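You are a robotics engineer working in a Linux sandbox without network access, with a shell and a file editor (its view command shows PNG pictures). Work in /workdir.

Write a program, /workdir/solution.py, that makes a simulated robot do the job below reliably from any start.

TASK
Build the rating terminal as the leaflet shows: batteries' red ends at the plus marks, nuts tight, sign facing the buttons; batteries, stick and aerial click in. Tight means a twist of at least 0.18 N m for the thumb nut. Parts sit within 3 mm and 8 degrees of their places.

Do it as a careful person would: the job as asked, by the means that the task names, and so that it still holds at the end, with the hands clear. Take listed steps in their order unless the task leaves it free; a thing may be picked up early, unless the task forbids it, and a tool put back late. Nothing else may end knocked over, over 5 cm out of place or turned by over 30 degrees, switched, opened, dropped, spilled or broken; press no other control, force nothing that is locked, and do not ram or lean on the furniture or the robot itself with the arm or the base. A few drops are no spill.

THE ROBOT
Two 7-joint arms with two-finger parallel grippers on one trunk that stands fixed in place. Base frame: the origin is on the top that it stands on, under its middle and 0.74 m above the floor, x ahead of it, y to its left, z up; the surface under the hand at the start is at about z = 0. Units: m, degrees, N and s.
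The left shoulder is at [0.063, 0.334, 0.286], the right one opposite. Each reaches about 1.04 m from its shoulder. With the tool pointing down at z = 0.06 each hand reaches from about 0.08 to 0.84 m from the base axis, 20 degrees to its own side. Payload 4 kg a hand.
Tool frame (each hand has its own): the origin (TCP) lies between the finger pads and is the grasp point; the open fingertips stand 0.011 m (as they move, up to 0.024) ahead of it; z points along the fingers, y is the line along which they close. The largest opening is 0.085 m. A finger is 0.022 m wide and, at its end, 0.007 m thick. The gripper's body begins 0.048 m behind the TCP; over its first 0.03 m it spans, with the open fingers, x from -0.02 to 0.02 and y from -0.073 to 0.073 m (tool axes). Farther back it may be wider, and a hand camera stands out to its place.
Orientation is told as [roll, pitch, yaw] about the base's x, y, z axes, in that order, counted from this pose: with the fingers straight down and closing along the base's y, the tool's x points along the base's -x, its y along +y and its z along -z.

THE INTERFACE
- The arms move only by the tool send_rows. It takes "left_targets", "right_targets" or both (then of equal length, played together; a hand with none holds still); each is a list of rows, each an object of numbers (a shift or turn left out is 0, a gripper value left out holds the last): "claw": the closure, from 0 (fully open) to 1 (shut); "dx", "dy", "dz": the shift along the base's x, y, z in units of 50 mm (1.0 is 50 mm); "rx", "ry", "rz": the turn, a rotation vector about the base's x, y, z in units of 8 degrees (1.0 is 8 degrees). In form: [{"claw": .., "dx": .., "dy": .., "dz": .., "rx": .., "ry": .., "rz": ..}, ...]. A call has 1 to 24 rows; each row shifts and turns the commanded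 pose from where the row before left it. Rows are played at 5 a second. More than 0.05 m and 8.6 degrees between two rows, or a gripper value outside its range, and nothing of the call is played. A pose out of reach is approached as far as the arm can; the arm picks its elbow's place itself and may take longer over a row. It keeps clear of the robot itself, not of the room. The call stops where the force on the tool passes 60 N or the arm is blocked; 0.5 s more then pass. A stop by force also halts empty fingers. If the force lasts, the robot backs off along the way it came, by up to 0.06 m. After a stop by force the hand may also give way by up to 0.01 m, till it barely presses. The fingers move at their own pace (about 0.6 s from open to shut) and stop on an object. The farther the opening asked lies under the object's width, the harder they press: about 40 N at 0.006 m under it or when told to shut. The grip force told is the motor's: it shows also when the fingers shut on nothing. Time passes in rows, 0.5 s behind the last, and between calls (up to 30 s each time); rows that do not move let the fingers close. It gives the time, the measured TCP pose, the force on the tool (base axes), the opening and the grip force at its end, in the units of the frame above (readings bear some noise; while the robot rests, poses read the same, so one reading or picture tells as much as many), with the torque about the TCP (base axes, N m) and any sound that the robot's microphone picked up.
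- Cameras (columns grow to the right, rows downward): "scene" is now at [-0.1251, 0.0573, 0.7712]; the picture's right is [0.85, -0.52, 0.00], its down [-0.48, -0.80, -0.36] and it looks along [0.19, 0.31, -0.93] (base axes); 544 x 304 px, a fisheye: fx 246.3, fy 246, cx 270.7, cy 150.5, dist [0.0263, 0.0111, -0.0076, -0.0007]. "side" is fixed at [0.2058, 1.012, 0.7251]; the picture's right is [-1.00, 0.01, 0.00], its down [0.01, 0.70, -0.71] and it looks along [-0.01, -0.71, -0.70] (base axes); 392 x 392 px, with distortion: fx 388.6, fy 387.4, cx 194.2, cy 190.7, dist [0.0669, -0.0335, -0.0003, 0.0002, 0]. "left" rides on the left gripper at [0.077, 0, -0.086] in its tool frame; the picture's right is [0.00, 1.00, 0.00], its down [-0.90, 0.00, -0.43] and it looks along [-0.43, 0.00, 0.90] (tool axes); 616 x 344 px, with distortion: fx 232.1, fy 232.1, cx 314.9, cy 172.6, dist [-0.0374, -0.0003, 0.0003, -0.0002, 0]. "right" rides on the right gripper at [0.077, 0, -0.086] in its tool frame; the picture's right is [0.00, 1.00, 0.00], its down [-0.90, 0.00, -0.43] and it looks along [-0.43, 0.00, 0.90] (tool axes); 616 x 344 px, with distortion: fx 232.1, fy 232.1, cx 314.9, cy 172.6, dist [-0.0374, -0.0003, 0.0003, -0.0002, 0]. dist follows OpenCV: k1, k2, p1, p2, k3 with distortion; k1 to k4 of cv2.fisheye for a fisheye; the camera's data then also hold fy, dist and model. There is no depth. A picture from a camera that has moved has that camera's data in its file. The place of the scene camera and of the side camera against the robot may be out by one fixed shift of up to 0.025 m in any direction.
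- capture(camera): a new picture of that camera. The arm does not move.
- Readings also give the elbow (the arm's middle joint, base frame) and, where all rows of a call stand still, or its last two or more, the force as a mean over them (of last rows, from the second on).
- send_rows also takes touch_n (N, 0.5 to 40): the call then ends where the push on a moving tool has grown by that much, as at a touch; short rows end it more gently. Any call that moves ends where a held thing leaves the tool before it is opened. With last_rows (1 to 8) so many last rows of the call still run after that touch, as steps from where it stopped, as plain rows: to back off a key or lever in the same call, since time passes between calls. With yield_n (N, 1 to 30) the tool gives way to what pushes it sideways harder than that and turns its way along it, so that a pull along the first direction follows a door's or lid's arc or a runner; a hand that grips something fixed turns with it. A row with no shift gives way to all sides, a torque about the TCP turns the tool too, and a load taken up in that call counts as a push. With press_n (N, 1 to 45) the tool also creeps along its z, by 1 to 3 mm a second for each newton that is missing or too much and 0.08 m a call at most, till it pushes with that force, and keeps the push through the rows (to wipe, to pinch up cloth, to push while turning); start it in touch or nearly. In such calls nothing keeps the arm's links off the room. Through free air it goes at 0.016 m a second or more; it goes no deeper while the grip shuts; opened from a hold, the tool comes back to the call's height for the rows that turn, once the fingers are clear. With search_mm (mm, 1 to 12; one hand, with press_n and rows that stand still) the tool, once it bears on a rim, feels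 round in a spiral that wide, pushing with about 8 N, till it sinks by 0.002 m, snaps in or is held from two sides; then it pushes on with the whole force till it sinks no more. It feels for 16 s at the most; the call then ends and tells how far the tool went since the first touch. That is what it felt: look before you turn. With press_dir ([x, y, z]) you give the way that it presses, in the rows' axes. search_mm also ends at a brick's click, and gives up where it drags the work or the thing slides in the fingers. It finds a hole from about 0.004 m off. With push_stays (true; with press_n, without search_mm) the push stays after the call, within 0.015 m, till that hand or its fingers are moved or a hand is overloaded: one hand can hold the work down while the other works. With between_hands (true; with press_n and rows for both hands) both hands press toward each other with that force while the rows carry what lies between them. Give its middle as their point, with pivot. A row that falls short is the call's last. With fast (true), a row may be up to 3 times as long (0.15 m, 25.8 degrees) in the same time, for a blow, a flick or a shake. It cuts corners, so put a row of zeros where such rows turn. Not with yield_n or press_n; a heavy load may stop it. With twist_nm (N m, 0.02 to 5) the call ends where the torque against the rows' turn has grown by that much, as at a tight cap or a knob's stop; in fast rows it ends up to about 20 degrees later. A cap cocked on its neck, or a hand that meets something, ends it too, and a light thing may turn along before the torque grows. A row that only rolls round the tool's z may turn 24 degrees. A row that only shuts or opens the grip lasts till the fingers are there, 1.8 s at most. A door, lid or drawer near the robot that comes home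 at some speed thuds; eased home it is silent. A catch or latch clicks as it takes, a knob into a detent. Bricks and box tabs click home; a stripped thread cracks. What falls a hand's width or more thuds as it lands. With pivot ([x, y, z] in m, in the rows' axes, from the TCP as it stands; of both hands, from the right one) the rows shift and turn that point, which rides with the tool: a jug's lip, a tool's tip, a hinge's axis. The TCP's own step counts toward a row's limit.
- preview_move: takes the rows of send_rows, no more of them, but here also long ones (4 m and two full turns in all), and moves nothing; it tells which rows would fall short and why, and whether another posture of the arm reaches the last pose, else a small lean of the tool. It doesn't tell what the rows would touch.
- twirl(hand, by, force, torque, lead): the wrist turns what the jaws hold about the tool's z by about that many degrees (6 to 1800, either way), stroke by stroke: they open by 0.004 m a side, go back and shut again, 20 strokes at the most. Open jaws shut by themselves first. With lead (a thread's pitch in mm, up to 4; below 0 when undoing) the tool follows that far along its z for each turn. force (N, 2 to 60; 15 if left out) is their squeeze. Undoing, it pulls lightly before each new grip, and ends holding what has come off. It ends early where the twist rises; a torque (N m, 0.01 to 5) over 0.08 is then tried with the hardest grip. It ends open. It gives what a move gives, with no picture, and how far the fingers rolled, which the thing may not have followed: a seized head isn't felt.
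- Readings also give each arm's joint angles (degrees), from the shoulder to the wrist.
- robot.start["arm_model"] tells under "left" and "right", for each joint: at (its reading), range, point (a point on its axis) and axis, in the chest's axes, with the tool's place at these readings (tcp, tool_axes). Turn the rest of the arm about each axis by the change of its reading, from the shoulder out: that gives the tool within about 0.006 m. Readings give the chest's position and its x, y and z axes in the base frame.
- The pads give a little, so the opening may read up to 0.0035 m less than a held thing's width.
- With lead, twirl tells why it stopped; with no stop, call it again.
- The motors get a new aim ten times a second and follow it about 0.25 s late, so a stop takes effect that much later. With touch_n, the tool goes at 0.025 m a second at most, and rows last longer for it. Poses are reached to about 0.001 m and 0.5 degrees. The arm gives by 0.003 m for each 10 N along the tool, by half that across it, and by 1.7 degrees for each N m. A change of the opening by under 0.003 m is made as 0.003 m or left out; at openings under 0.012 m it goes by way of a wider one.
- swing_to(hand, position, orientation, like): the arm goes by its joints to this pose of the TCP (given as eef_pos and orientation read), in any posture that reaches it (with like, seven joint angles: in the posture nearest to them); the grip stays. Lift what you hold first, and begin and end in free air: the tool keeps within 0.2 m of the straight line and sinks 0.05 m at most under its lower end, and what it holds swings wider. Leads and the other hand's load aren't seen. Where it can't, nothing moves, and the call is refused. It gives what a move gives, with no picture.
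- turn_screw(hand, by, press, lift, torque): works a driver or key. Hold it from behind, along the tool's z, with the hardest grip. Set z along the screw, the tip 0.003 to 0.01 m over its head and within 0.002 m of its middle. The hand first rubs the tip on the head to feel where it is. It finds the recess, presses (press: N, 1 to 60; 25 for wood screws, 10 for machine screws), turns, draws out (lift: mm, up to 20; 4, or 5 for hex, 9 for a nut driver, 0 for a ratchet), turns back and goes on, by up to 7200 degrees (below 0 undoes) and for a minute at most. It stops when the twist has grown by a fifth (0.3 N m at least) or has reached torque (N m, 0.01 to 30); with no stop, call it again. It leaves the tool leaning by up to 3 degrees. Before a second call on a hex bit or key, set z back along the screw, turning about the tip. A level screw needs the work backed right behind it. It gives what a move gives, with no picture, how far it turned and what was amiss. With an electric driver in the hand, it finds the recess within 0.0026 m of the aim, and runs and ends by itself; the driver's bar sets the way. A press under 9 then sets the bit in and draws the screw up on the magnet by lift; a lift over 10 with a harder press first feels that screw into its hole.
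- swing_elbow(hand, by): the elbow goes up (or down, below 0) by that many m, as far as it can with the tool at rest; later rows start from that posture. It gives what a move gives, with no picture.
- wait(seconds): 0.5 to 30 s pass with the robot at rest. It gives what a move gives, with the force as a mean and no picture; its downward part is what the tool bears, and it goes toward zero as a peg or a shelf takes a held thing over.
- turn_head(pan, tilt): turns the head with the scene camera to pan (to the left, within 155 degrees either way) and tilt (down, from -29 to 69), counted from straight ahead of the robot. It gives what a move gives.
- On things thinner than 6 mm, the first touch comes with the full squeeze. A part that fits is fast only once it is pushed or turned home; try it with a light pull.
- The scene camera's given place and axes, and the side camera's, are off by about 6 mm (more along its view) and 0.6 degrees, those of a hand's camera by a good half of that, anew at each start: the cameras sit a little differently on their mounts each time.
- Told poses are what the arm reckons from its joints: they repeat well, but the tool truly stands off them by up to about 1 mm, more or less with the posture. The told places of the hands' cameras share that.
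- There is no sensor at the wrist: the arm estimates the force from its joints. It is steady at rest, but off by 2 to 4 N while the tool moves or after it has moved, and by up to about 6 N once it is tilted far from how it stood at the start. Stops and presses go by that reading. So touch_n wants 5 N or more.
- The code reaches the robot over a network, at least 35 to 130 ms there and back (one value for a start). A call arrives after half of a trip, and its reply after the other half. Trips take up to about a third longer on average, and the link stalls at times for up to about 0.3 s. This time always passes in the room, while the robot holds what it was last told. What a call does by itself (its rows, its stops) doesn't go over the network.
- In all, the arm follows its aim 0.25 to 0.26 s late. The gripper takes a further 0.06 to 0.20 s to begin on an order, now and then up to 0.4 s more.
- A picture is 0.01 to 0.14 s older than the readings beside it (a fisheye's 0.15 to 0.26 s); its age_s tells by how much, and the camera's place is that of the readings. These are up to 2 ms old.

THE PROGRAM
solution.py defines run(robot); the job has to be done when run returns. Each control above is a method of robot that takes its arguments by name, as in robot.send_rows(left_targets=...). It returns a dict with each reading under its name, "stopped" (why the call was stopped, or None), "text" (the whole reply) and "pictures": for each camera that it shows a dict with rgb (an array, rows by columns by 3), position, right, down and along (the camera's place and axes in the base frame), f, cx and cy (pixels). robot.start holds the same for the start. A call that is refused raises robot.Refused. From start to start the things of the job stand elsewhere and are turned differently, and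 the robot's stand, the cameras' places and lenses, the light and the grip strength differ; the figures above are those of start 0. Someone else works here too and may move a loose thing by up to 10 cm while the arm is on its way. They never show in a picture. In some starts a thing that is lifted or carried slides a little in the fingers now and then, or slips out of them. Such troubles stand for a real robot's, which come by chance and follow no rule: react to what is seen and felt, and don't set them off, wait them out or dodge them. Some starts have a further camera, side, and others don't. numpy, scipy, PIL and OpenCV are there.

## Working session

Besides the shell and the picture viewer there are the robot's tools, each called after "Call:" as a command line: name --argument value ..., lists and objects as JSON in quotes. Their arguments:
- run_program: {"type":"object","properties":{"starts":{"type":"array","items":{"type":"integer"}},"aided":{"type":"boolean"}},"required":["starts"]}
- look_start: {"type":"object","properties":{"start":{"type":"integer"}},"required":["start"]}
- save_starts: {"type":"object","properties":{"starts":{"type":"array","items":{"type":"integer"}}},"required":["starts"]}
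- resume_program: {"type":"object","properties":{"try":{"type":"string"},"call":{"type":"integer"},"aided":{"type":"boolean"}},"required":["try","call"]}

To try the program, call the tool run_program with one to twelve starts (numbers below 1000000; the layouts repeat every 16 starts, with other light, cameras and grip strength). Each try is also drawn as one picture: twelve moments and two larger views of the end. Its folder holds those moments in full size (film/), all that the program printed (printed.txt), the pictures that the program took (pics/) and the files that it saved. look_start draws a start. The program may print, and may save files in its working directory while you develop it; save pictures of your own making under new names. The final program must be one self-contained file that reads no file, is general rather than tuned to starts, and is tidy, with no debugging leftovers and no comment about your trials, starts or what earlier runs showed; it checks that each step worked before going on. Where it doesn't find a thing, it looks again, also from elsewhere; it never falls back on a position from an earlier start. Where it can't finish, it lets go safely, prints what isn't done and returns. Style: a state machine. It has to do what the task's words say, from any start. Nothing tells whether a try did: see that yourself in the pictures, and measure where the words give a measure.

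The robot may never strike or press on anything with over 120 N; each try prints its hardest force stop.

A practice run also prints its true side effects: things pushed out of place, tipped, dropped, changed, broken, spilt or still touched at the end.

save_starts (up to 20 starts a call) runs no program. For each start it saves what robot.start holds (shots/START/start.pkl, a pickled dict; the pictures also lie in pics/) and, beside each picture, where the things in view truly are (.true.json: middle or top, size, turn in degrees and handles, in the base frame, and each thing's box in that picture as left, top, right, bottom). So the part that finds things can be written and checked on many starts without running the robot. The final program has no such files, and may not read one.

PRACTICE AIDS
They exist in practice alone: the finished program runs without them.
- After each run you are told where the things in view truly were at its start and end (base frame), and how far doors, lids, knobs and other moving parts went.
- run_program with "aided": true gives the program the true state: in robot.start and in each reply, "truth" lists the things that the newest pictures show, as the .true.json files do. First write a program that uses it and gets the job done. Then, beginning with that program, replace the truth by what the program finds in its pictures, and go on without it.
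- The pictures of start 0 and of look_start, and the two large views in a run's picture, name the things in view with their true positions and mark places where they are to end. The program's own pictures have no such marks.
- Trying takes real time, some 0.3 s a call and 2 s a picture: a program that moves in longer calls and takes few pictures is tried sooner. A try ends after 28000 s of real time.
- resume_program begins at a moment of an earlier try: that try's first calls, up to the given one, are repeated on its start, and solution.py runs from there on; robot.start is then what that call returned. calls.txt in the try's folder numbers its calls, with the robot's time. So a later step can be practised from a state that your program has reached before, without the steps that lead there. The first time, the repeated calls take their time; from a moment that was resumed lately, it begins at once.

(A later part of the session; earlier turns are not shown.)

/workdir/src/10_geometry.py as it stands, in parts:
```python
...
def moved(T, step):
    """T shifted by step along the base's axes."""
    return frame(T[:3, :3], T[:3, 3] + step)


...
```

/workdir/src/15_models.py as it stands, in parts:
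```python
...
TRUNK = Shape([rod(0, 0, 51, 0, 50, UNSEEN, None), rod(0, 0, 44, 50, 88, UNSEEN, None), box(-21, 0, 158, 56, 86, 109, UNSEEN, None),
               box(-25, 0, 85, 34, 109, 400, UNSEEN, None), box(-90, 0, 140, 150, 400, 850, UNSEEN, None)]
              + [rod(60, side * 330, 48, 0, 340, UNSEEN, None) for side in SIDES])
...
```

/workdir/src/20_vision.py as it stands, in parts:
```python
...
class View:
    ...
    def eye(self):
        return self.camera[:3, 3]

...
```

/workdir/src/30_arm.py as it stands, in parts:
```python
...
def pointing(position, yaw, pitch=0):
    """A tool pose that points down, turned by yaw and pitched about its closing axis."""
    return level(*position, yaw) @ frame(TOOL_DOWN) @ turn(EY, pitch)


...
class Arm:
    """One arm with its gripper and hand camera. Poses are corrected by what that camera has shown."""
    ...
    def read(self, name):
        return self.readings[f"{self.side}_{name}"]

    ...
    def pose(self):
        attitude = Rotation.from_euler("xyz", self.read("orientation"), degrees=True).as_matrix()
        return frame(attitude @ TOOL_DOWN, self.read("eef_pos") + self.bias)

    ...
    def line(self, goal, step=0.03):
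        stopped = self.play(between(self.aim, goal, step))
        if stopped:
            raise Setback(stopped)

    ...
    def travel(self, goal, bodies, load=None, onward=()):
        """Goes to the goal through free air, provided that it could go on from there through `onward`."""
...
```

```bash
cd /workdir; cat src/20_vision.py src/30_arm.py
```

```text
# --------------------------------------------------------------------------- pictures

class View:
    """A hand camera's picture, with the tool's pose and the grip's opening at that moment."""

    def __init__(self, picture, mount, width, offset=(0, 0, 0)):
        self.rgb = picture["rgb"].astype(np.float32)
        self.f = np.array([picture["f"], picture.get("fy", picture["f"])])
        self.centre = np.array([picture["cx"], picture["cy"]])
        self.dist = np.r_[picture.get("dist", []), np.zeros(5)][:5]
        told = np.column_stack([picture["right"], picture["down"], picture["along"]])
        self.tool = frame(Rotation.from_matrix(told).as_matrix(), np.add(picture["position"], offset)) @ inverse(NOMINAL_MOUNT)
        self.mount, self.width = mount, width
        self.hiding = [(finger_shape(width), self.tool)]

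    @property
    def camera(self):
        return self.tool @ self.mount

    @property
    def eye(self):
        return self.camera[:3, 3]

    def warp(self, xy):
        k1, k2, p1, p2, k3 = self.dist
        x, y = xy[..., 0], xy[..., 1]
        rr = np.minimum(x * x + y * y, 4.0)
        gain = 1 + rr * (k1 + rr * (k2 + rr * k3))
        return np.stack([x * gain + 2 * p1 * x * y + p2 * (rr + 2 * x * x),
                         y * gain + p1 * (rr + 2 * y * y) + 2 * p2 * x * y], -1)

    def project(self, points):
        q = carry(inverse(self.camera), points)
        pixels = self.warp(q[..., :2] / np.maximum(q[..., 2:], 1e-4)) * self.f + self.centre
        return np.where(q[..., 2:] > 0.01, pixels, -1e3)

    def rays(self, pixels):
        target = (np.asarray(pixels, float) - self.centre) / self.f
        xy = target.copy()
        for _ in range(7):
            xy += target - self.warp(xy)
        return unit(np.concatenate([xy, np.ones_like(xy[..., :1])], -1)) @ self.camera[:3, :3].T

    def on_plane(self, pixels, z):
        rays = self.rays(pixels)
        return self.eye + rays * ((z - self.eye[2]) / np.minimum(rays[..., 2:], -1e-3))

    def inside(self, pixels, margin):
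        return np.all((pixels > margin) & (pixels < np.array(self.rgb.shape[1::-1]) - 1 - margin), -1)

    def sample(self, pixels):
        pixels = np.asarray(pixels, np.float32)
        return cv2.remap(self.rgb, pixels[..., 0], pixels[..., 1], cv2.INTER_CUBIC, borderMode=cv2.BORDER_REPLICATE)


class Edges:
    """The edges of a body that a view should show, and where the picture has them."""

    BESIDE = np.array([-2.2, -0.6, 0.6, 2.2])

    def __init__(self, view, shape, T, others):
        self.view = view
        eye = carry(inverse(T), view.eye)
        spacing = 2.0 ** np.round(np.log2(length(eye - shape.middle) * shape.reach ** 0.33 * 0.032))
        points, tangents = shape.outline(eye, spacing)
        world = carry(T, points)
        pixels = view.project(world)
        along = view.project(world + 1e-4 * tangents @ T[:3, :3].T) - pixels
        sight = lengths(world - view.eye)
        keep = np.flatnonzero(view.inside(pixels, 4) & (lengths(along) * sight > 0.25e-4 * view.f[0]))
        bodies = [(shape, T)] + others
        keep = keep[cast(bodies, view.eye, unit(world[keep] - view.eye))[0] > sight[keep] - 0.4 * MM]
        normals = unit(along[keep]) @ np.array([[0, 1.0], [-1, 0]])
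        beside = pixels[keep, None] + self.BESIDE[:, None] * normals[:, None]
        _, colours, owners = cast(bodies, view.eye, view.rays(beside.reshape(-1, 2)))
        colours, owners = colours.reshape(-1, 4, 3), owners.reshape(-1, 4)
        step = colours[:, 2] - colours[:, 1]
        clutter = lengths(colours[:, 0] - colours[:, 1]) + lengths(colours[:, 3] - colours[:, 2])
        unsure = np.isin(owners, [i for i, body in enumerate(bodies) if body[0].solids[0].colour is UNSEEN]).any(1)
        good = (lengths(step) > 22) & (clutter < 0.4 * lengths(step)) & ~unsure
        self.index = keep[good]
        self.points, self.normals, self.step = points[self.index], normals[good], step[good]
        self.found, self.strength = np.zeros((len(self.points), 2)), np.zeros(len(self.points))

    def seek(self, T, span):
        """Looks up to span pixels to either side of each edge for the matching step in colour."""
        if not len(self.points):
            return
        offsets = np.arange(-span - 2.5, span + 2.6, 0.5)
        pixels = self.view.project(carry(T, self.points))
        line = pixels[:, None] + offsets[:, None] * self.normals[:, None]
        along = 0.8 * self.normals[:, None, ::-1] * (1, -1)
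        profile = (self.view.sample(line - along) + self.view.sample(line + along)) / 2
        slope = gaussian_filter1d(profile, 1.3, axis=1, order=1)[:, 3:-3] * 2
        offsets, size = offsets[3:-3], lengths(slope)
        agree = np.clip(0.35 + np.einsum("nkc,nc->nk", slope, unit(self.step)) / (size + 1e-6), 0, 1)
        peak = np.zeros(size.shape, bool)
        peak[:, 1:-1] = (size[:, 1:-1] >= size[:, :-2]) & (size[:, 1:-1] > size[:, 2:])
        score = np.sqrt(size) * agree * peak * np.exp(-0.5 * (offsets / (0.9 * span)) ** 2)
        rows, best = np.arange(len(size)), np.clip(score.argmax(1), 1, size.shape[1] - 2)
        a, b, c = (size[rows, best + k] for k in (-1, 0, 1))
        offset = offsets[best] + 0.25 * np.clip((a - c) / np.minimum(a - 2 * b + c, -1e-6), -1, 1)
        self.found = pixels + offset[:, None] * self.normals
        self.strength = np.clip((b - 2.0) / 10.0, 0, 1) * agree[rows, best] * (score[rows, best] > 0)

    def misses(self, T):
        return ((self.view.project(carry(T, self.points)) - self.found) * self.normals).sum(1)

    def slopes(self, T, about):
        """How the misses change as the body is twisted in the frame `about`."""
        world = carry(T, self.points)
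        base = self.view.project(world)
        pull = np.stack([((self.view.project(world + 1e-6 * axis) - base) * self.normals).sum(1) / 1e-6
                         for axis in about[:3, :3].T], 1)
        return np.hstack([pull, np.cross(carry(inverse(about), world), pull)])

    def equations(self, T, slopes, span, tool_slack):
        """Normal equations [H | g] of the misses, allowing for the told tool pose to be a little off."""
        misses = self.misses(T)
        weights = 3.3 * self.strength * np.maximum(1 - (misses / (0.6 * span + 0.3)) ** 2, 0) ** 2
        J = np.column_stack([self.slopes(T, self.view.tool), slopes, misses])
        G = J.T @ (J * weights[:, None])
        return (G[6:, 6:] - G[6:, :6] @ np.linalg.solve(G[:6, :6] + np.diag(tool_slack ** -2.0), G[:6, 6:]))[:-1]

    def tally(self, T):
        """The weight of the edges that were found in their place, and that of all."""
        weights = np.minimum(lengths(self.step), 120) / 120
        near = np.clip(1.6 - np.abs(self.misses(T)), 0, 1) * np.minimum(3 * self.strength, 1)
        return np.array([weights @ near, weights.sum()])


def slack(mm, degrees):
    """Standard deviations of a twist: mm along and degrees about x, y and z."""
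    return np.r_[np.broadcast_to(mm, 3) * MM, np.radians(np.broadcast_to(degrees, 3))]


TOOL_SLACK, NO_SLACK = slack(0.25, 0.035), slack(1e-3, 1e-4)


def fit(views, shape, T, others, leeway, spans, about=None, expected=None):
    """Refines a body's pose by its edges; gives the pose and the share of its edges that match.

    leeway is how far it may be from the expected pose, in the frame `about` (the base's axes
    at its middle by default); spans are the search widths in pixels, pass by pass.
    """
    expected = T if expected is None else expected
    about = frame(None, carry(expected, shape.middle)) if about is None else about
    tool_slack = TOOL_SLACK if len(views) > 1 else NO_SLACK
    for number, span in enumerate(spans):
        if number % 3 == 0:
            matches = [Edges(view, shape, T, others + view.hiding) for view in views]
        system = np.zeros((6, 7))
        for edges in matches:
            edges.seek(T, span)
            system += edges.equations(T, edges.slopes(T, about), span, tool_slack)
        strayed = to_twist(inverse(about) @ T @ inverse(expected) @ about)
        step = -np.linalg.solve(system[:, :6] + np.diag(leeway ** -2.0), system[:, 6] + strayed / leeway ** 2)
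        T = about @ from_twist(step) @ inverse(about) @ T
    found, wanted = sum(edges.tally(T) for edges in matches)
    return T, found / (wanted + 3)


def calibrate(views, shape, T, others):
    """The camera's true place on the hand, from views of one body and of the fingers; and the body's pose."""
    leeway = np.r_[slack((20, 20, 1), (0.1, 0.1, 20)), slack(3, 0.5)]
    mount, expected, about = views[0].mount, T, frame(None, T[:3, 3])
    for span in (9, 7, 6, 5, 4, 3, 3, 2, 2, 1.5, 1.5):
        system = np.zeros((12, 13))
        for view in views:
            view.mount = mount
            edges = Edges(view, shape, T, others + view.hiding)
            edges.seek(T, span)
            system += edges.equations(T, np.hstack([edges.slopes(T, about), -edges.slopes(T, view.tool)]), span, TOOL_SLACK)
            fingers = Edges(view, finger_shape(view.width, matched=True), view.tool, [(shape, T)] + others)
            fingers.seek(view.tool, span)
            system[6:, 6:] += fingers.equations(view.tool, -fingers.slopes(view.tool, view.tool), span, slack(0.2, 0.3))
        strayed = np.r_[to_twist(inverse(about) @ T @ inverse(expected) @ about),
                        mount[:3, 3] - NOMINAL_MOUNT[:3, 3], to_twist(mount @ inverse(NOMINAL_MOUNT))[3:]]
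        prior = np.eye(12)
        prior[6:9, 9:] = np.cross(np.eye(3), mount[:3, 3]).T
        prior /= leeway[:, None]
        step = -np.linalg.solve(system[:, :12] + prior.T @ prior, system[:, 12] + prior.T @ (strayed / leeway))
        T, mount = about @ from_twist(step[:6]) @ inverse(about) @ T, from_twist(step[6:]) @ mount
    return mount, T


# --------------------------------------------------------------------------- the arms

UPPER_ARM, FOREARM, WRIST = 0.4208, 0.3143, 0.3095


class Setback(Exception):
    """A move or a step did not turn out as planned."""


class Dropped(Setback):
    """What the hand held has left it."""


def pointing(position, yaw, pitch=0):
    """A tool pose that points down, turned by yaw and pitched about its closing axis."""
    return level(*position, yaw) @ frame(TOOL_DOWN) @ turn(EY, pitch)


def heading(T):
    """A tool's orientation as its yaw (degrees) and the rotation vector that tips it from upright."""
    attitude = Rotation.from_matrix(T[:3, :3] @ TOOL_DOWN)
    yaw = np.degrees(2 * np.arctan2(*attitude.as_quat()[2:]))
    return yaw, (Rotation.from_euler("z", -yaw, degrees=True) * attitude).as_rotvec()


def between(A, B, step=0.04, degrees=8.0):
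    """Poses on the straight way from A (left out) to B."""
    far, turned = apart(A, B)
    count = max(1, int(np.ceil(max(far / step, turned / degrees) - 1e-6)))
    spin = to_twist(inverse(A) @ B)[3:]
    return [moved(A @ from_twist(np.r_[0, 0, 0, spin * t]), (B[:3, 3] - A[:3, 3]) * t) for t in np.arange(1, count + 1) / count]


def row(A, B):
    step = (B[:3, 3] - A[:3, 3]) / 0.05
    spin = Rotation.from_matrix(B[:3, :3] @ A[:3, :3].T).as_rotvec(degrees=True) / 8
    return dict(zip(("dx", "dy", "dz", "rx", "ry", "rz"), np.r_[step, spin].tolist()))


def arch(start, goal, height, bulge, spin, timing):
    """A way that rises to height, crosses over with a bulge away from the robot and sinks to the goal.

    It turns by spin degrees; timing is the share of the crossing at which it does so, or None for all along.
    """
    (yaw, tipped), (_, tipped_at_goal) = heading(start), heading(goal)
    a, b = (np.r_[T[:2, 3], max(T[2, 3], height)] for T in (start, goal))
    keys = np.array([(0, 0), (1, 1)] if timing is None else [(0, 0), (timing, 0), (timing, 1), (1, 1)], float)
    sway = np.degrees(length(tipped_at_goal - tipped))
    poses = [start]
    for first, last in zip(keys, keys[1:]):
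        crossed, turned = last - first
        count = int(np.ceil(max(crossed * (length(b - a) + 2 * bulge) / 0.036, np.hypot(turned * spin, crossed * sway) / 7.6)))
        for t, u in np.linspace(first, last, count + 1):
            attitude = turn(EZ, yaw + u * spin) @ from_twist(np.r_[0, 0, 0, tipped + t * (tipped_at_goal - tipped)])
            poses.append(moved(attitude @ frame(TOOL_DOWN), a + t * (b - a) + np.sin(np.pi * t) * bulge * EX))
    way = [start]
    for pose in poses[1:] + [goal]:
        if np.abs(pose - way[-1]).max() > 1e-5:
            way += between(way[-1], pose, 0.045, 8.3)
    return way


class Arm:
    """One arm with its gripper and hand camera. Poses are corrected by what that camera has shown."""

    def __init__(self, robot, readings, side):
        self.robot, self.readings, self.side = robot, readings, side
        self.sign = 1 if side == "left" else -1
        self.shoulder = np.array([0.06, 0.33 * self.sign, 0.2858])
        self.mount, self.offset, self.bias = NOMINAL_MOUNT, np.zeros(3), np.zeros(3)
        self.aim = self.pose
        self.heard = ""

    def read(self, name):
        return self.readings[f"{self.side}_{name}"]

    @property
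    def pose(self):
        attitude = Rotation.from_euler("xyz", self.read("orientation"), degrees=True).as_matrix()
        return frame(attitude @ TOOL_DOWN, self.read("eef_pos") + self.bias)

    @property
    def width(self):
        return float(np.clip(self.read("grip_width"), 0, FULL_OPENING + 0.0003))

    @property
    def bodies(self):
        """Rough stand-ins for the hand and the elbow, as seen by the other arm."""
        hand = Shape([rod(0, 0, 100, -420, 25, UNSEEN, None)])
        return [(hand, self.pose), (Shape([rod(0, 0, 70, -70, 70, UNSEEN, None)]), frame(None, self.read("elbow")))]

    def postures(self, poses):
        """For each pose: how far the wrist is from the shoulder, how it is bent and how the hand is rolled."""
        poses = np.asarray(poses)
        fingers = poses[:, :3, 2]
        wrist = poses[:, :3, 3] - WRIST * fingers - self.shoulder
        span = lengths(wrist)
        sag = np.arccos(np.clip((span ** 2 + FOREARM ** 2 - UPPER_ARM ** 2) / (2 * span * FOREARM), -1, 1))
        slope = (np.arcsin(wrist[:, 2] / span) - sag)[:, None]
        forearm = np.cos(slope) * unit(wrist * (1, 1, 0)) + np.sin(slope) * EZ
        hinge = np.cross(forearm, fingers)
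        bend = np.arctan2(lengths(hinge), (forearm * fingers).sum(1))
        roll = np.arctan2((hinge * poses[:, :3, 0]).sum(1), -(hinge * poses[:, :3, 1]).sum(1))
        return span, np.degrees(bend), np.degrees(roll)

    def strain(self, poses):
        """For each pose: 0 if it is reached with ease, more near the arm's limits, infinite beyond them."""
        span, bend, roll = self.postures(poses)
        nearness = np.stack([(0.275 - span) / 0.03, (span - 0.69) / 0.032, (bend - 100) / 12, (35 - bend) / 17,
                             (np.abs(roll) - 135) / 38])
        return np.where(nearness.max(0) > 1, np.inf, (np.maximum(nearness, 0) ** 2).sum(0))

    def take(self, reply):
        self.readings.update({name: value for name, value in reply.items() if name != "pictures"})
        self.heard += " ".join(line for line in reply["text"].splitlines() if line.startswith("heard"))
        return reply["stopped"]

    def rows(self, poses):
        return [row(A, B) for A, B in zip([self.aim] + poses, poses)]

    def play(self, poses, **options):
        """Runs through the poses; gives the reason if the robot stopped short of the last."""
        for first in range(0, len(poses), 24):
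            part = poses[first:first + 24]
            stopped = self.take(self.robot.send_rows(**{f"{self.side}_targets": self.rows(part)}, **options))
            far, turned = apart(self.pose, part[-1])
            self.aim = self.pose if stopped or "press_n" in options else part[-1]
            if stopped and "left the" in stopped:
                raise Dropped(stopped)
            if stopped:
                return stopped
            if not options and (far > 6 * MM or turned > 3):
                self.aim = self.pose
                return "the arm fell short"
        return None

    def line(self, goal, step=0.03):
        stopped = self.play(between(self.aim, goal, step))
        if stopped:
            raise Setback(stopped)

    def grip(self, width):
        claw = float(np.clip(1 - width / FULL_OPENING, 0, 1))
        self.take(self.robot.send_rows(**{f"{self.side}_targets": [{"claw": claw}]}))

    def look(self):
        view = View(self.robot.capture(camera=self.side)["pictures"][self.side], self.mount, self.width, self.offset)
        drift = view.tool[:3, 3] - self.pose[:3, 3]
        self.bias = self.bias + drift
        self.aim = moved(self.aim, 0.6 * (view.tool[:3, 3] - self.aim[:3, 3]))
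        return view

    def can_follow(self, way):
        """Asks the robot whether it can go this way without meeting itself."""
        stride = int(np.ceil(len(way) / 24))
        rows = self.rows(way[::-1][::stride][::-1])
        return "every row is in reach" in self.robot.preview_move(**{f"{self.side}_targets": rows})["text"]

    def ways(self, start, goal, balls, bodies):
        """Ways from start to goal that the arm reaches and that keep clear of the bodies, lowest first."""
        room = min(0.015, clearance([start, goal], balls, bodies, 0.02) - 0.002)
        spin = wrap(heading(goal)[0] - heading(start)[0])
        for height, bulge, timing in itertools.product((0, 0.11, 0.15, 0.2, 0.27, 0.36), (0, 0.07, 0.15), (None, 0.5, 0, 1)):
            if 0 < height < min(start[2, 3], goal[2, 3]):
                continue
            for degrees in (spin, spin - np.copysign(360, spin)):
                way = arch(start, goal, height, bulge, degrees, timing)
                out_of_reach = np.isinf(self.strain(way))
                strays = out_of_reach[np.argmin(out_of_reach):].any()
                if strays or np.abs(np.diff(self.postures(way)[2])).max(initial=0) > 60:
                    continue
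                if clearance(way, balls, bodies, room) >= room:
                    yield way[1:] or way

    def travel(self, goal, bodies, load=None, onward=()):
        """Goes to the goal through free air, provided that it could go on from there through `onward`."""
        balls = hand_balls(round(self.width, 3))
        balls = balls if load is None else np.concatenate([balls, load])
        for way in itertools.islice(self.ways(self.aim, goal, balls, bodies), 0, 13, 4):
            if self.can_follow(way + list(onward)):
                stopped = self.play(way)
                if stopped:
                    raise Setback(stopped)
                return
        raise Setback(f"the {self.side} arm has no way there")
```

```bash
cd /workdir; cat dev/lib0.py dev/mont.py dev/e4.py dev/x.py truthlib.py dev/mk.sh; ls runs/009_start16 runs/009_start16/pics; cat runs/009_start16/printed.txt | tail -20
```

```text
import glob,pickle,sys
for f in sorted(glob.glob('/workdir/src/*.py')): exec(compile(open(f).read(),f,'exec'))
np.set_printoptions(precision=3,suppress=True,linewidth=160)
def draw(view,items,s=3,crop=None):
    im=cv2.resize(np.clip(view.rgb,0,255).astype(np.uint8)[:,:,::-1],None,fx=s,fy=s,interpolation=cv2.INTER_CUBIC).copy()
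    for px,col in items:
        for p in px:
            if view.inside(p,0): cv2.circle(im,tuple(np.round((p*s+(s-1)/2)*8).astype(int)),6,col,-1,cv2.LINE_AA,3)
    if crop: im=im[crop[1]*s:crop[3]*s,crop[0]*s:crop[2]*s]
    return im
def ortho(view,T,z,xr,yr,res=0.25):
    xs=np.arange(xr[0],xr[1],res);ys=np.arange(yr[1],yr[0],-res)
    X,Y=np.meshgrid(xs,ys)
    im=view.sample(view.project(carry(T,np.stack([X,Y,X*0+z],-1)*MM)))
    im=np.clip(im,0,255).astype(np.uint8)[:,:,::-1].copy()
    for x in range(int(np.ceil(xr[0]/10))*10,int(xr[1]),10):
        i=int(round((x-xr[0])/res)); cv2.line(im,(i,0),(i,8),(255,0,255)); 
        if x%20==0: cv2.putText(im,str(x),(i-10,22),0,0.4,(255,0,255))
        for y in range(int(np.ceil(yr[0]/10))*10,int(yr[1]),10): cv2.circle(im,(i,int(round((yr[1]-y)/res))),1,(255,0,255),-1)
    for y in range(int(np.ceil(yr[0]/10))*10,int(yr[1]),10):
        j=int(round((yr[1]-y)/res)); cv2.putText(im,str(y),(2,j+4),0,0.4,(255,0,255))
    return im
import sys,cv2,numpy as np
def mont(paths,out,s=1.5,cols=2,rot=False,crop=None):
    ims=[]
    for p in paths:
        im=cv2.imread(p) if isinstance(p,str) else p
        if crop: im=im[crop[1]:crop[3],crop[0]:crop[2]]
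        if rot: im=im[::-1,::-1]
        im=cv2.resize(np.ascontiguousarray(im),None,fx=s,fy=s,interpolation=cv2.INTER_CUBIC)
        if isinstance(p,str): cv2.putText(im,p.split('/')[-1],(4,14),0,0.5,(255,0,255),1)
        ims.append(im)
    H=max(i.shape[0] for i in ims); W=max(i.shape[1] for i in ims)
    ims=[cv2.copyMakeBorder(i,0,H-i.shape[0],0,W-i.shape[1],0) for i in ims]
    while len(ims)%cols: ims.append(np.zeros_like(ims[0]))
    cv2.imwrite(out,np.vstack([np.hstack(ims[i:i+cols]) for i in range(0,len(ims),cols)]))
if __name__=='__main__':
    mont(sys.argv[4:],sys.argv[1],float(sys.argv[2]),int(sys.argv[3]))
import pickle,time
def run(robot):
    R=dict(robot.start); arms={s:Arm(robot,R,s) for s in('left','right')}; log=[]
    other=lambda a:arms['left' if a.side=='right' else 'right']
    def go(a,T):
        t=time.time(); a.travel(T,[(TRUNK,np.eye(4))]+other(a).bodies)
        print(a.side,R['time'],round(time.time()-t,1),a.read('eef_pos'),a.read('joint angles'),a.read('elbow'),np.round(a.postures([a.pose]),2).ravel())
    def cap(a):
        p=robot.capture(camera=a.side)['pictures'][a.side]; log.append(dict(cam=a.side,pic=p,w=a.width,other=(other(a).pose,other(a).read('elbow'))))
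    for a in arms.values():
        p=a.pose[:3,3]; a.line(moved(a.aim,(min(0,.42-p[0]),0,.34-p[2])),.045)
    l,r=arms['left'],arms['right']
    go(l,pointing((.24,.66,.33),240)); go(r,pointing((.36,-.38,.33),170))
    for p in ((.33,.72),(.33,.48),(.33,.24),(.17,.16)):
        go(l,pointing((*p,.3),180,12)); cap(l)
    go(l,pointing((.24,.66,.33),240))
    for p in ((.33,-.34),(.33,-.14),(.33,.06),(.17,-.08)):
        go(r,pointing((*p,.3),180,12)); cap(r)
    pickle.dump(log,open('log.pkl','wb'))
# experiment helpers (dev only)
import pickle,time
def tip(w): return 0.011+np.sqrt(.0575**2-(w/2-.0057)**2)-.044
def claw(w): return float(np.clip(1-w/0.085,0,1))
def down(x,y,z,yaw): return level(x,y,z,yaw)@frame(TOOL_DOWN)
BASE={'left':np.array([.06,.33]),'right':np.array([.06,-.33])}
class X:
    def __init__(s,robot): s.r=robot; s.last=robot.start; s.log=[]
    def pose(s,h): return frame(Rotation.from_euler('xyz',s.last[h+'_orientation'],degrees=True).as_matrix()@TOOL_DOWN,s.last[h+'_eef_pos'])
    def row(s,A,B,**k):
        d=(B[:3,3]-A[:3,3])/.05; r=Rotation.from_matrix(B[:3,:3]@A[:3,:3].T).as_rotvec(degrees=True)/8
        return dict(zip(('dx','dy','dz','rx','ry','rz'),map(float,np.r_[d,r])),**k)
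    def send(s,h,rows,**k):
        for i in range(0,len(rows),24):
            s.last=s.r.send_rows(**{h+'_targets':rows[i:i+24]},**k)
            if s.last['stopped']: print('  STOP',s.last['stopped']); break
    def line(s,h,B,step=.045,ang=8,**k):
        A=s.pose(h); d,a=apart(A,B); n=max(1,int(np.ceil(max(d/step,a/ang))))
        s.send(h,[{q:v/n for q,v in s.row(A,B).items()}]*n,**k)
    def j7(s,h,T):
        d=T[:2,3]-BASE[h]; return wrap(180+yaw_of(T@frame(TOOL_DOWN))-np.degrees(np.arctan2(d[1],d[0])))
    def transit(s,h,B,z=.17):
        A=s.pose(h); P=[A]
        def add(T):
            a=P[-1]; d,an=apart(a,T); n=max(1,int(np.ceil(max(d/.045,an/8)))); rv=Rotation.from_matrix(T[:3,:3]@a[:3,:3].T).as_rotvec()
            for i in range(1,n+1): P.append(frame(Rotation.from_rotvec(rv*i/n).as_matrix()@a[:3,:3],a[:3,3]+(T[:3,3]-a[:3,3])*i/n))
        pol=lambda T:np.array([length(T[:2,3]-BASE[h]),np.degrees(np.arctan2(*(T[:2,3]-BASE[h])[::-1])),s.j7(h,T)])
        a,b=pol(A),pol(B)
        add(moved(A,(0,0,max(0,z-A[2,3]))))
        z0=P[-1][2,3]; z1=max(z,B[2,3])
        for t in np.linspace(0,1,1+int(np.ceil(max(abs(b[0]-a[0])/.035,abs(b[1]-a[1])/3.5,abs(b[2]+b[1]-a[2]-a[1])/7.5,abs(z1-z0)/.03,1))))[1:]:
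            r,az,j=a+(b-a)*t; add(down(*(BASE[h]+r*np.array([np.cos(np.radians(az)),np.sin(np.radians(az))])),z0+(z1-z0)*t,j-180+az))
        add(B)
        s.send(h,[s.row(p,q) for p,q in zip(P,P[1:])]); s.err(h,B,'transit')
    def err(s,h,B,tag):
        A=s.pose(h); print(f'{tag:10s}{h[0]} t={s.last["time"]:.1f} e',np.round((A[:3,3]-B[:3,3])*1e3,1),np.round(Rotation.from_matrix(A[:3,:3]@B[:3,:3].T).as_rotvec(degrees=True),1),'z',round(A[2,3]*1e3,1),'F',s.last[h+'_wrist_force'],'w',s.last[h+'_grip_width'],s.last[h+'_grasp_force'],[l for l in s.last['text'].split('\n') if not l.startswith(('left','right','chest','head','time'))])
    def settle(s,h,B,n=4,tol=(.00025,.15),quiet=True):
        for i in range(n):
            d,a=apart(s.pose(h),B)
            if d<tol[0] and a<tol[1]: break
            s.line(h,B)
            if not quiet: s.err(h,B,'settle')
        if quiet: s.err(h,B,f'settled{i}')
    def grip(s,h,w): s.send(h,[{'claw':claw(w)}]); s.err(h,s.pose(h),'grip')
    def cap(s,c,tag=''):
        r=s.r.capture(camera=c)
        s.log.append(dict(tag=tag,cam=c,pic=r['pictures'][c],read={k:v for k,v in s.last.items() if k not in('pictures',)},truth=r.get('truth')))
        pickle.dump(s.log,open('log.pkl','wb')); return r
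    def truth(s,r,name): return [(t['centre'],t['yaw'],t['tilt']) for t in r.get('truth',[]) if name in t['name']]
    def pick(s,h,G,w0,up=.05,w=0):
        s.transit(h,moved(G,(0,0,up))); s.grip(h,w0); s.settle(h,moved(G,(0,0,up)),2); s.cap(h,'prepick'); s.line(h,G,.02); s.settle(h,G,2); s.grip(h,w); s.line(h,moved(G,(0,0,up)),.015); s.err(h,moved(G,(0,0,up)),'lifted')
CASE=level(.3013,.271,0,-71.13)
def C(x,y,z,yaw=0): return CASE@down(x*MM,y*MM,z,yaw)
import json,glob,numpy as np
def truth(i):
    out={}
    for p in sorted(glob.glob(f'/workdir/shots/{i}/pics/*.true.json')):
        for t in json.load(open(p))['things']:
            out[(t['name'],tuple(t['centre']))]=t
    return list(out.values())
#!/bin/bash
cd /workdir; cat src/[0-3]*.py "$@" > solution.py
runs/009_start16:
calls.txt
film
film.png
log.pkl
pics
printed.txt
solution.py

runs/009_start16/pics:
000_left.json
000_left.png
000_right.json
000_right.png
000_scene.json
000_scene.png
000_side.json
000_side.png
012_left.json
012_left.png
016_left.json
016_left.png
019_left.json
019_left.png
022_left.json
022_left.png
028_right.json
028_right.png
031_right.json
031_right.png
035_right.json
035_right.png
038_right.json
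038_right.png
left 5.9 1.9 [0.24, 0.6604, 0.3303] [-28.0, 10.2, 41.0, 93.1, -7.0, 79.2, 10.1] [0.126, 0.3732, 0.6991] [ 0.52 78.65 -1.83]
right 12.3 3.7 [0.36, -0.3797, 0.3293] [16.4, -1.1, 26.1, 103.5, 0.1, 77.6, -0.4] [0.0559, -0.337, 0.7069] [ 0.47 77.64 -0.2 ]
left 14.9 1.4 [0.3309, 0.7199, 0.3002] [-42.6, 19.8, 27.8, 86.7, -21.2, 72.2, 74.6] [0.163, 0.4332, 0.6809] [  0.54  69.6  -65.52]
left 17.2 1.1 [0.3301, 0.4797, 0.3005] [-20.6, -6.6, 13.7, 115.1, -5.6, 61.3, 36.7] [0.0139, 0.3188, 0.704] [  0.41  61.51 -38.93]
left 19.6 1.2 [0.33, 0.2397, 0.3007] [-7.1, -10.6, -24.6, 117.3, -0.6, 61.1, -17.2] [-0.0201, 0.3262, 0.6991] [ 0.39 61.43 26.09]
left 21.5 1.0 [0.1702, 0.1606, 0.3001] [-0.3, -29.5, -40.4, 122.0, -11.6, 71.8, -35.0] [-0.151, 0.3358, 0.65] [ 0.36 71.91 78.68]
left 26.0 2.1 [0.2419, 0.6588, 0.3311] [-23.2, 10.7, 46.5, 93.1, -7.9, 79.6, 10.8] [0.133, 0.3693, 0.698] [ 0.52 78.89 -1.25]
right 27.2 0.9 [0.3304, -0.3398, 0.2995] [25.7, -14.7, 21.3, 120.8, 7.2, 61.2, -7.2] [-0.0319, -0.381, 0.6931] [ 0.38 60.74  2.89]
right 29.9 1.2 [0.3311, -0.1409, 0.2998] [35.3, -2.0, -6.5, 111.2, 8.7, 62.2, -45.3] [0.05, -0.343, 0.706] [  0.42  62.26 -46.  ]
right 31.9 1.0 [0.3308, 0.0593, 0.2997] [51.6, 20.1, -14.7, 85.2, 16.7, 71.3, -70.0] [0.153, -0.2221, 0.6819] [  0.54  70.18 -65.32]
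right 34.6 1.3 [0.1706, -0.0792, 0.2997] [55.5, -5.6, -21.0, 114.0, 10.2, 68.7, -79.9] [0.0401, -0.3691, 0.7041] [  0.41  69.4  -83.46]
```

View /workdir/start0/pics/000_side.png

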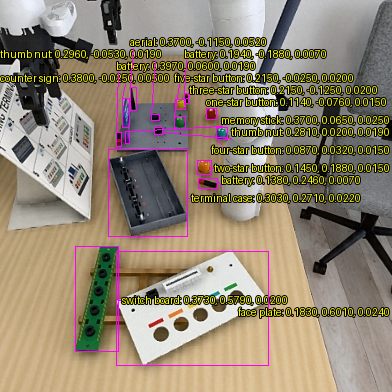

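```bash
cd /workdir; python dev/mont.py v/a.png 1.25 2 $(ls runs/009_start16/pics/0[1-9]*_*.png); python dev/mont.py v/b.png 1.25 2 $(ls runs/009_start22/pics/0[1-9]*_*.png); python - <<'E'
import json
print(json.dumps(json.load(open('/workdir/shots/0/pics/000_side.true.json')))[:2500])
E
```

```text
{"time_s": 0.0, "things": [{"name": "terminal case", "centre": [0.303, 0.271, 0.022], "size": [0.27, 0.14, 0.044], "yaw": -71.0, "tilt": 0, "foot_top_z": [0.0, 0.044], "box": [108, 149, 187, 236]}, {"name": "switch board", "centre": [0.373, 0.579, 0.02], "size": [0.236, 0.042, 0.012], "yaw": -92.0, "tilt": 0, "foot_top_z": [0.014, 0.026], "box": [75, 246, 118, 351]}, {"name": "face plate", "centre": [0.183, 0.601, 0.024], "size": [0.27, 0.14, 0.02], "yaw": -153.0, "tilt": 0, "foot_top_z": [0.014, 0.034], "box": [116, 251, 268, 365]}, {"name": "one-star button", "centre": [0.114, -0.076, 0.015], "size": [0.035, 0.035, 0.03], "yaw": -27.0, "tilt": 0, "foot_top_z": [0.0, 0.031], "box": [206, 108, 216, 119]}, {"name": "two-star button", "centre": [0.145, 0.188, 0.015], "size": [0.035, 0.035, 0.03], "yaw": 175.0, "tilt": 0, "foot_top_z": [0.0, 0.031], "box": [197, 160, 211, 174]}, {"name": "three-star button", "centre": [0.215, -0.125, 0.02], "size": [0.035, 0.035, 0.03], "yaw": -90.0, "tilt": 0, "foot_top_z": [0.005, 0.036], "box": [175, 99, 185, 109]}, {"name": "four-star button", "centre": [0.087, 0.032, 0.015], "size": [0.035, 0.035, 0.03], "yaw": 72.0, "tilt": 0, "foot_top_z": [0.0, 0.031], "box": [216, 127, 227, 139]}, {"name": "five-star button", "centre": [0.215, -0.025, 0.02], "size": [0.035, 0.035, 0.03], "yaw": -90.0, "tilt": 0, "foot_top_z": [0.005, 0.036], "box": [174, 116, 185, 128]}, {"name": "counter sign", "centre": [0.38, -0.025, 0.05], "size": [0.07, 0.004, 0.075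], "yaw": -90.0, "tilt": 0, "foot_top_z": [0.012, 0.087], "box": [122, 98, 129, 127]}, {"name": "battery", "centre": [0.138, 0.246, 0.007], "size": [0.049, 0.014, 0.014], "yaw": -24.0, "tilt": 100, "foot_top_z": [-0.001, 0.015], "box": [198, 178, 217, 188]}, {"name": "battery", "centre": [0.397, 0.06, 0.019], "size": [0.049, 0.014, 0.014], "yaw": 98.0, "tilt": 0, "foot_top_z": [0.012, 0.026], "box": [116, 132, 121, 146]}, {"name": "battery", "centre": [0.194, -0.188, 0.007], "size": [0.049, 0.014, 0.014], "yaw": -90.0, "tilt": 0, "foot_top_z": [0.0, 0.014], "box": [184, 93, 188, 103]}, {"name": "thumb nut", "centre": [0.281, 0.02, 0.019], "size": [0.026, 0.026, 0.014], "yaw": -9.0, "tilt": 3, "foot_top_z": [0.011, 0.027], "box": [154, 127, 162, 134]}, {"name": "thumb nut", "centre": [0.296, -0.053, 0.019], "size": [0.026, 0.026, 0.014], "yaw": -127.0, "tilt": 0, "foot_top_z": [0.012, 0.026], "box": [151, 114, 159, 120]}, {"name": "memory stick", "centre": [0.37, 0.065, 0.025], "size":
```

View /workdir/v/a.png

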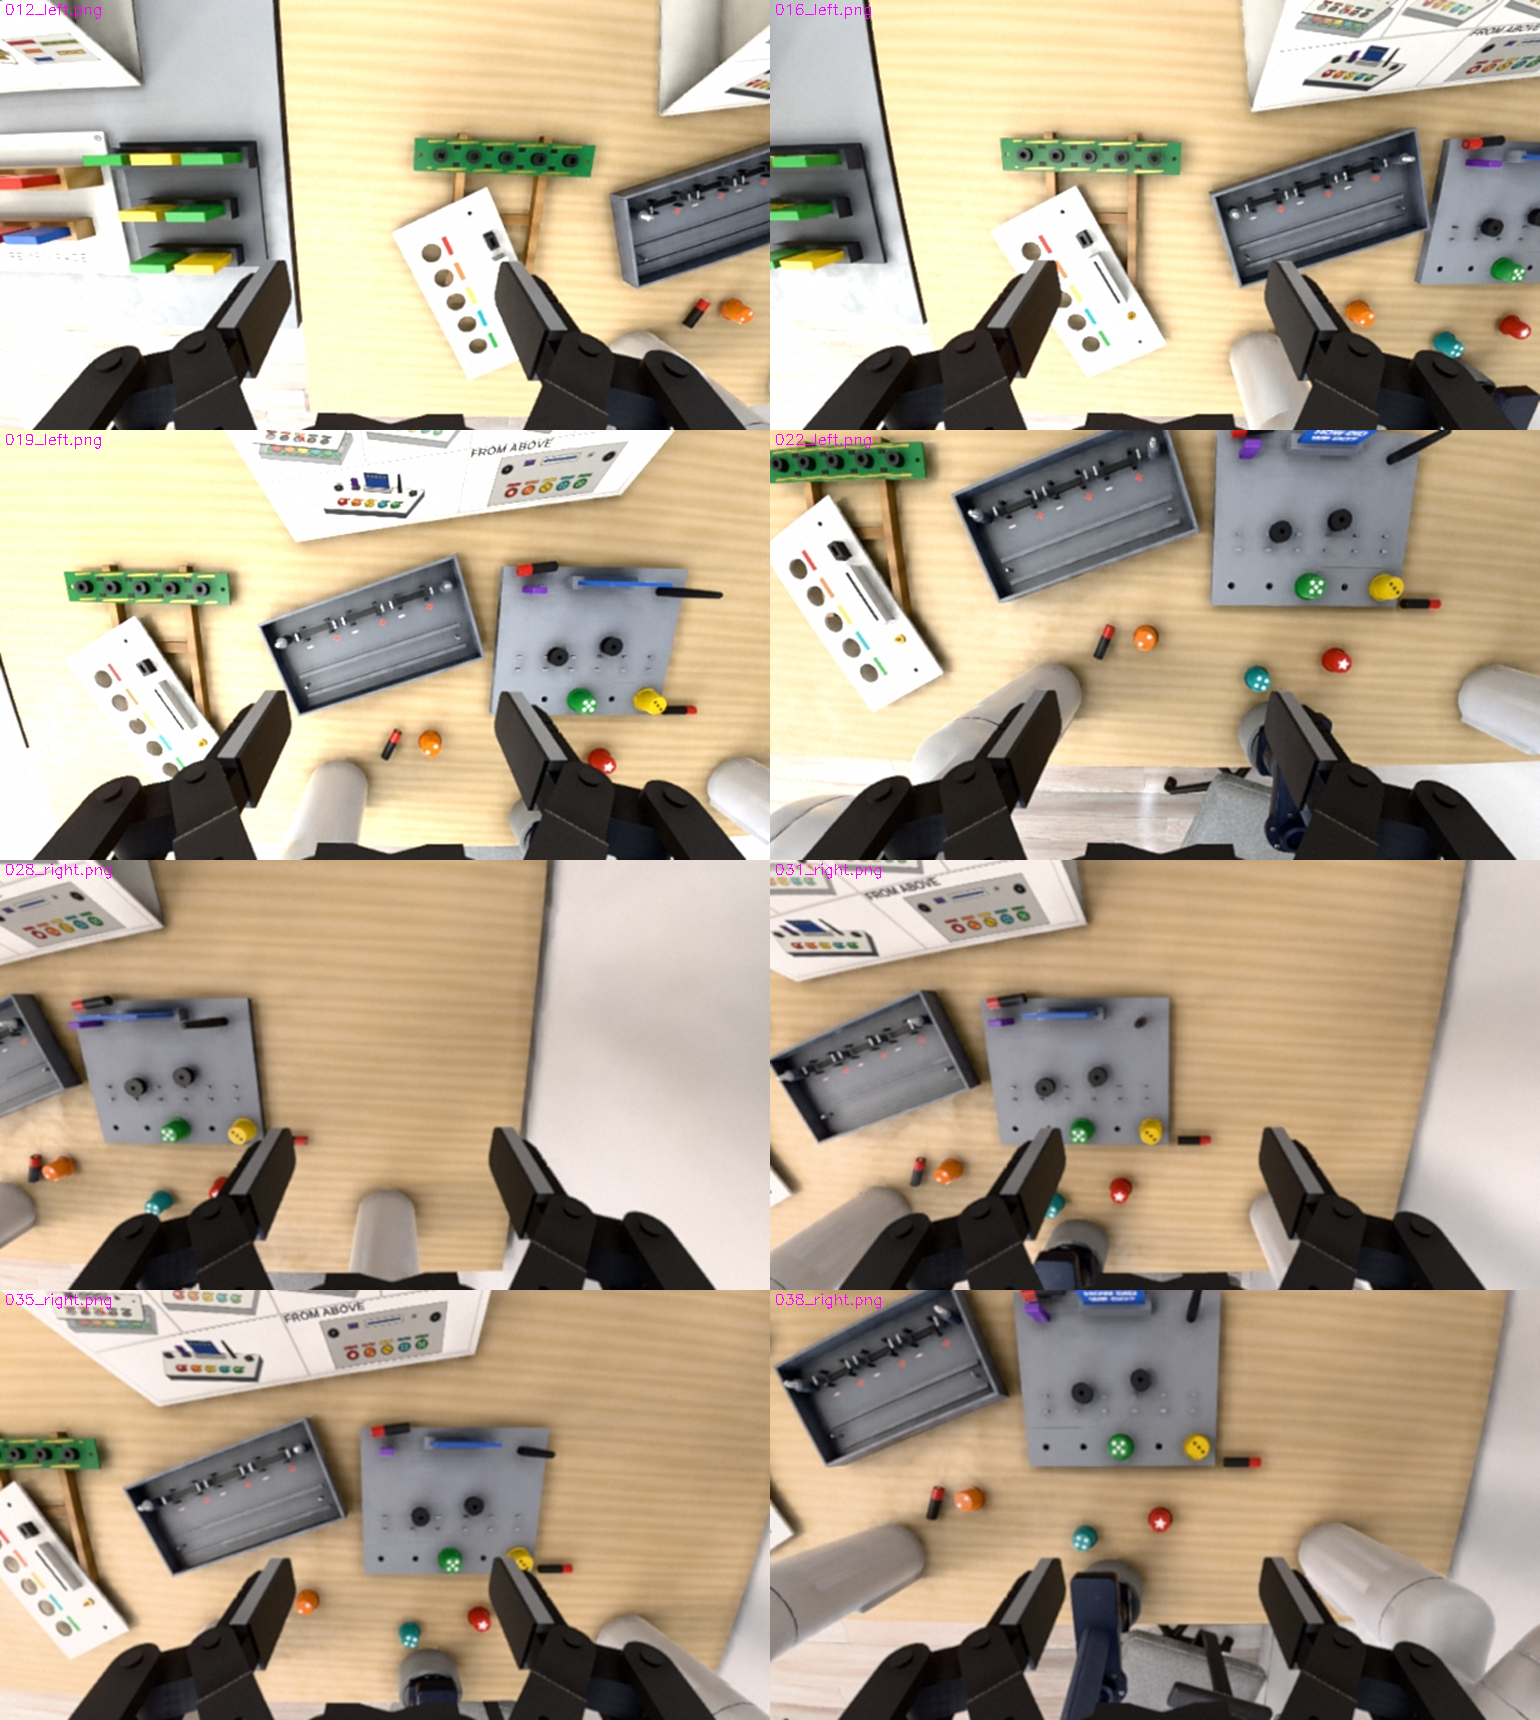

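View /workdir/v/b.png

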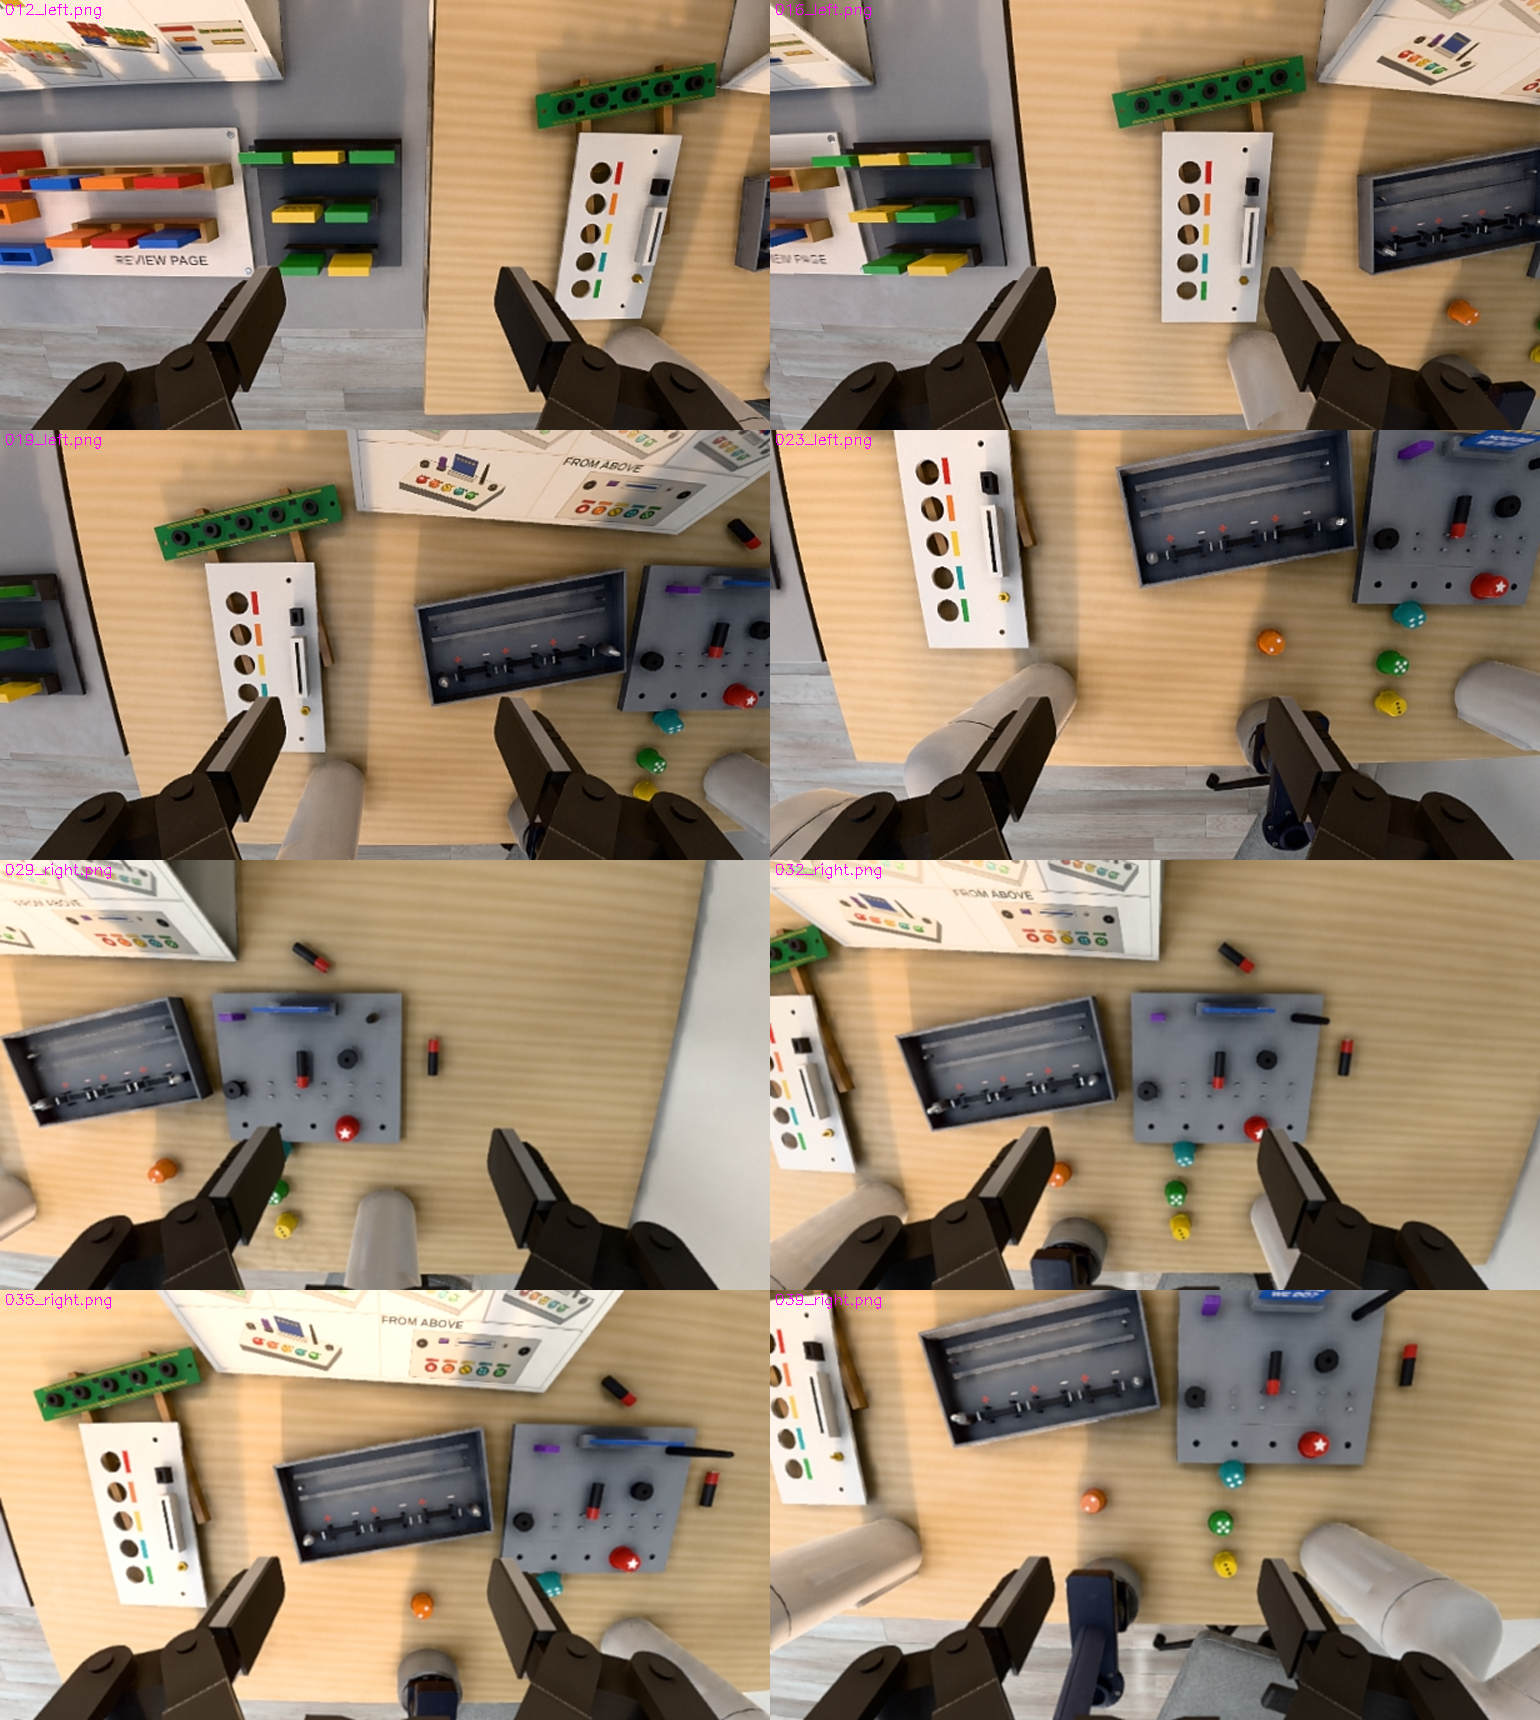

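```bash
cd /workdir; cat > dev/e4.py <<'E'
import pickle,time
def run(robot):
    R=dict(robot.start); arms={s:Arm(robot,R,s) for s in('left','right')}; log=[]
    other=lambda a:arms['left' if a.side=='right' else 'right']
    def go(a,T):
        a.travel(T,[(TRUNK,np.eye(4))]+other(a).bodies)
    def cap(a):
        r=robot.capture(camera=a.side); log.append(dict(cam=a.side,pic=r['pictures'][a.side],w=a.width,other=(other(a).pose,other(a).read('elbow')),truth=r.get('truth')))
    for a in arms.values():
        p=a.pose[:3,3]; a.line(moved(a.aim,(min(0,.42-p[0]),0,.34-p[2])),.045)
    l,r=arms['left'],arms['right']
    go(l,pointing((.24,.66,.33),240)); go(r,pointing((.36,-.38,.33),170))
    for p in ((.33,.66),(.33,.45),(.33,.24),(.17,.16)):
        go(l,pointing((*p,.3),180,12)); cap(l)
    go(l,pointing((.24,.66,.33),240))
    for p in ((.33,-.34),(.33,-.14),(.33,.06),(.17,-.08)):
        go(r,pointing((*p,.3),180,12)); cap(r)
    pickle.dump(log,open('log.pkl','wb'))
E
dev/mk.sh dev/e4.py
```

```text
(no output)
```

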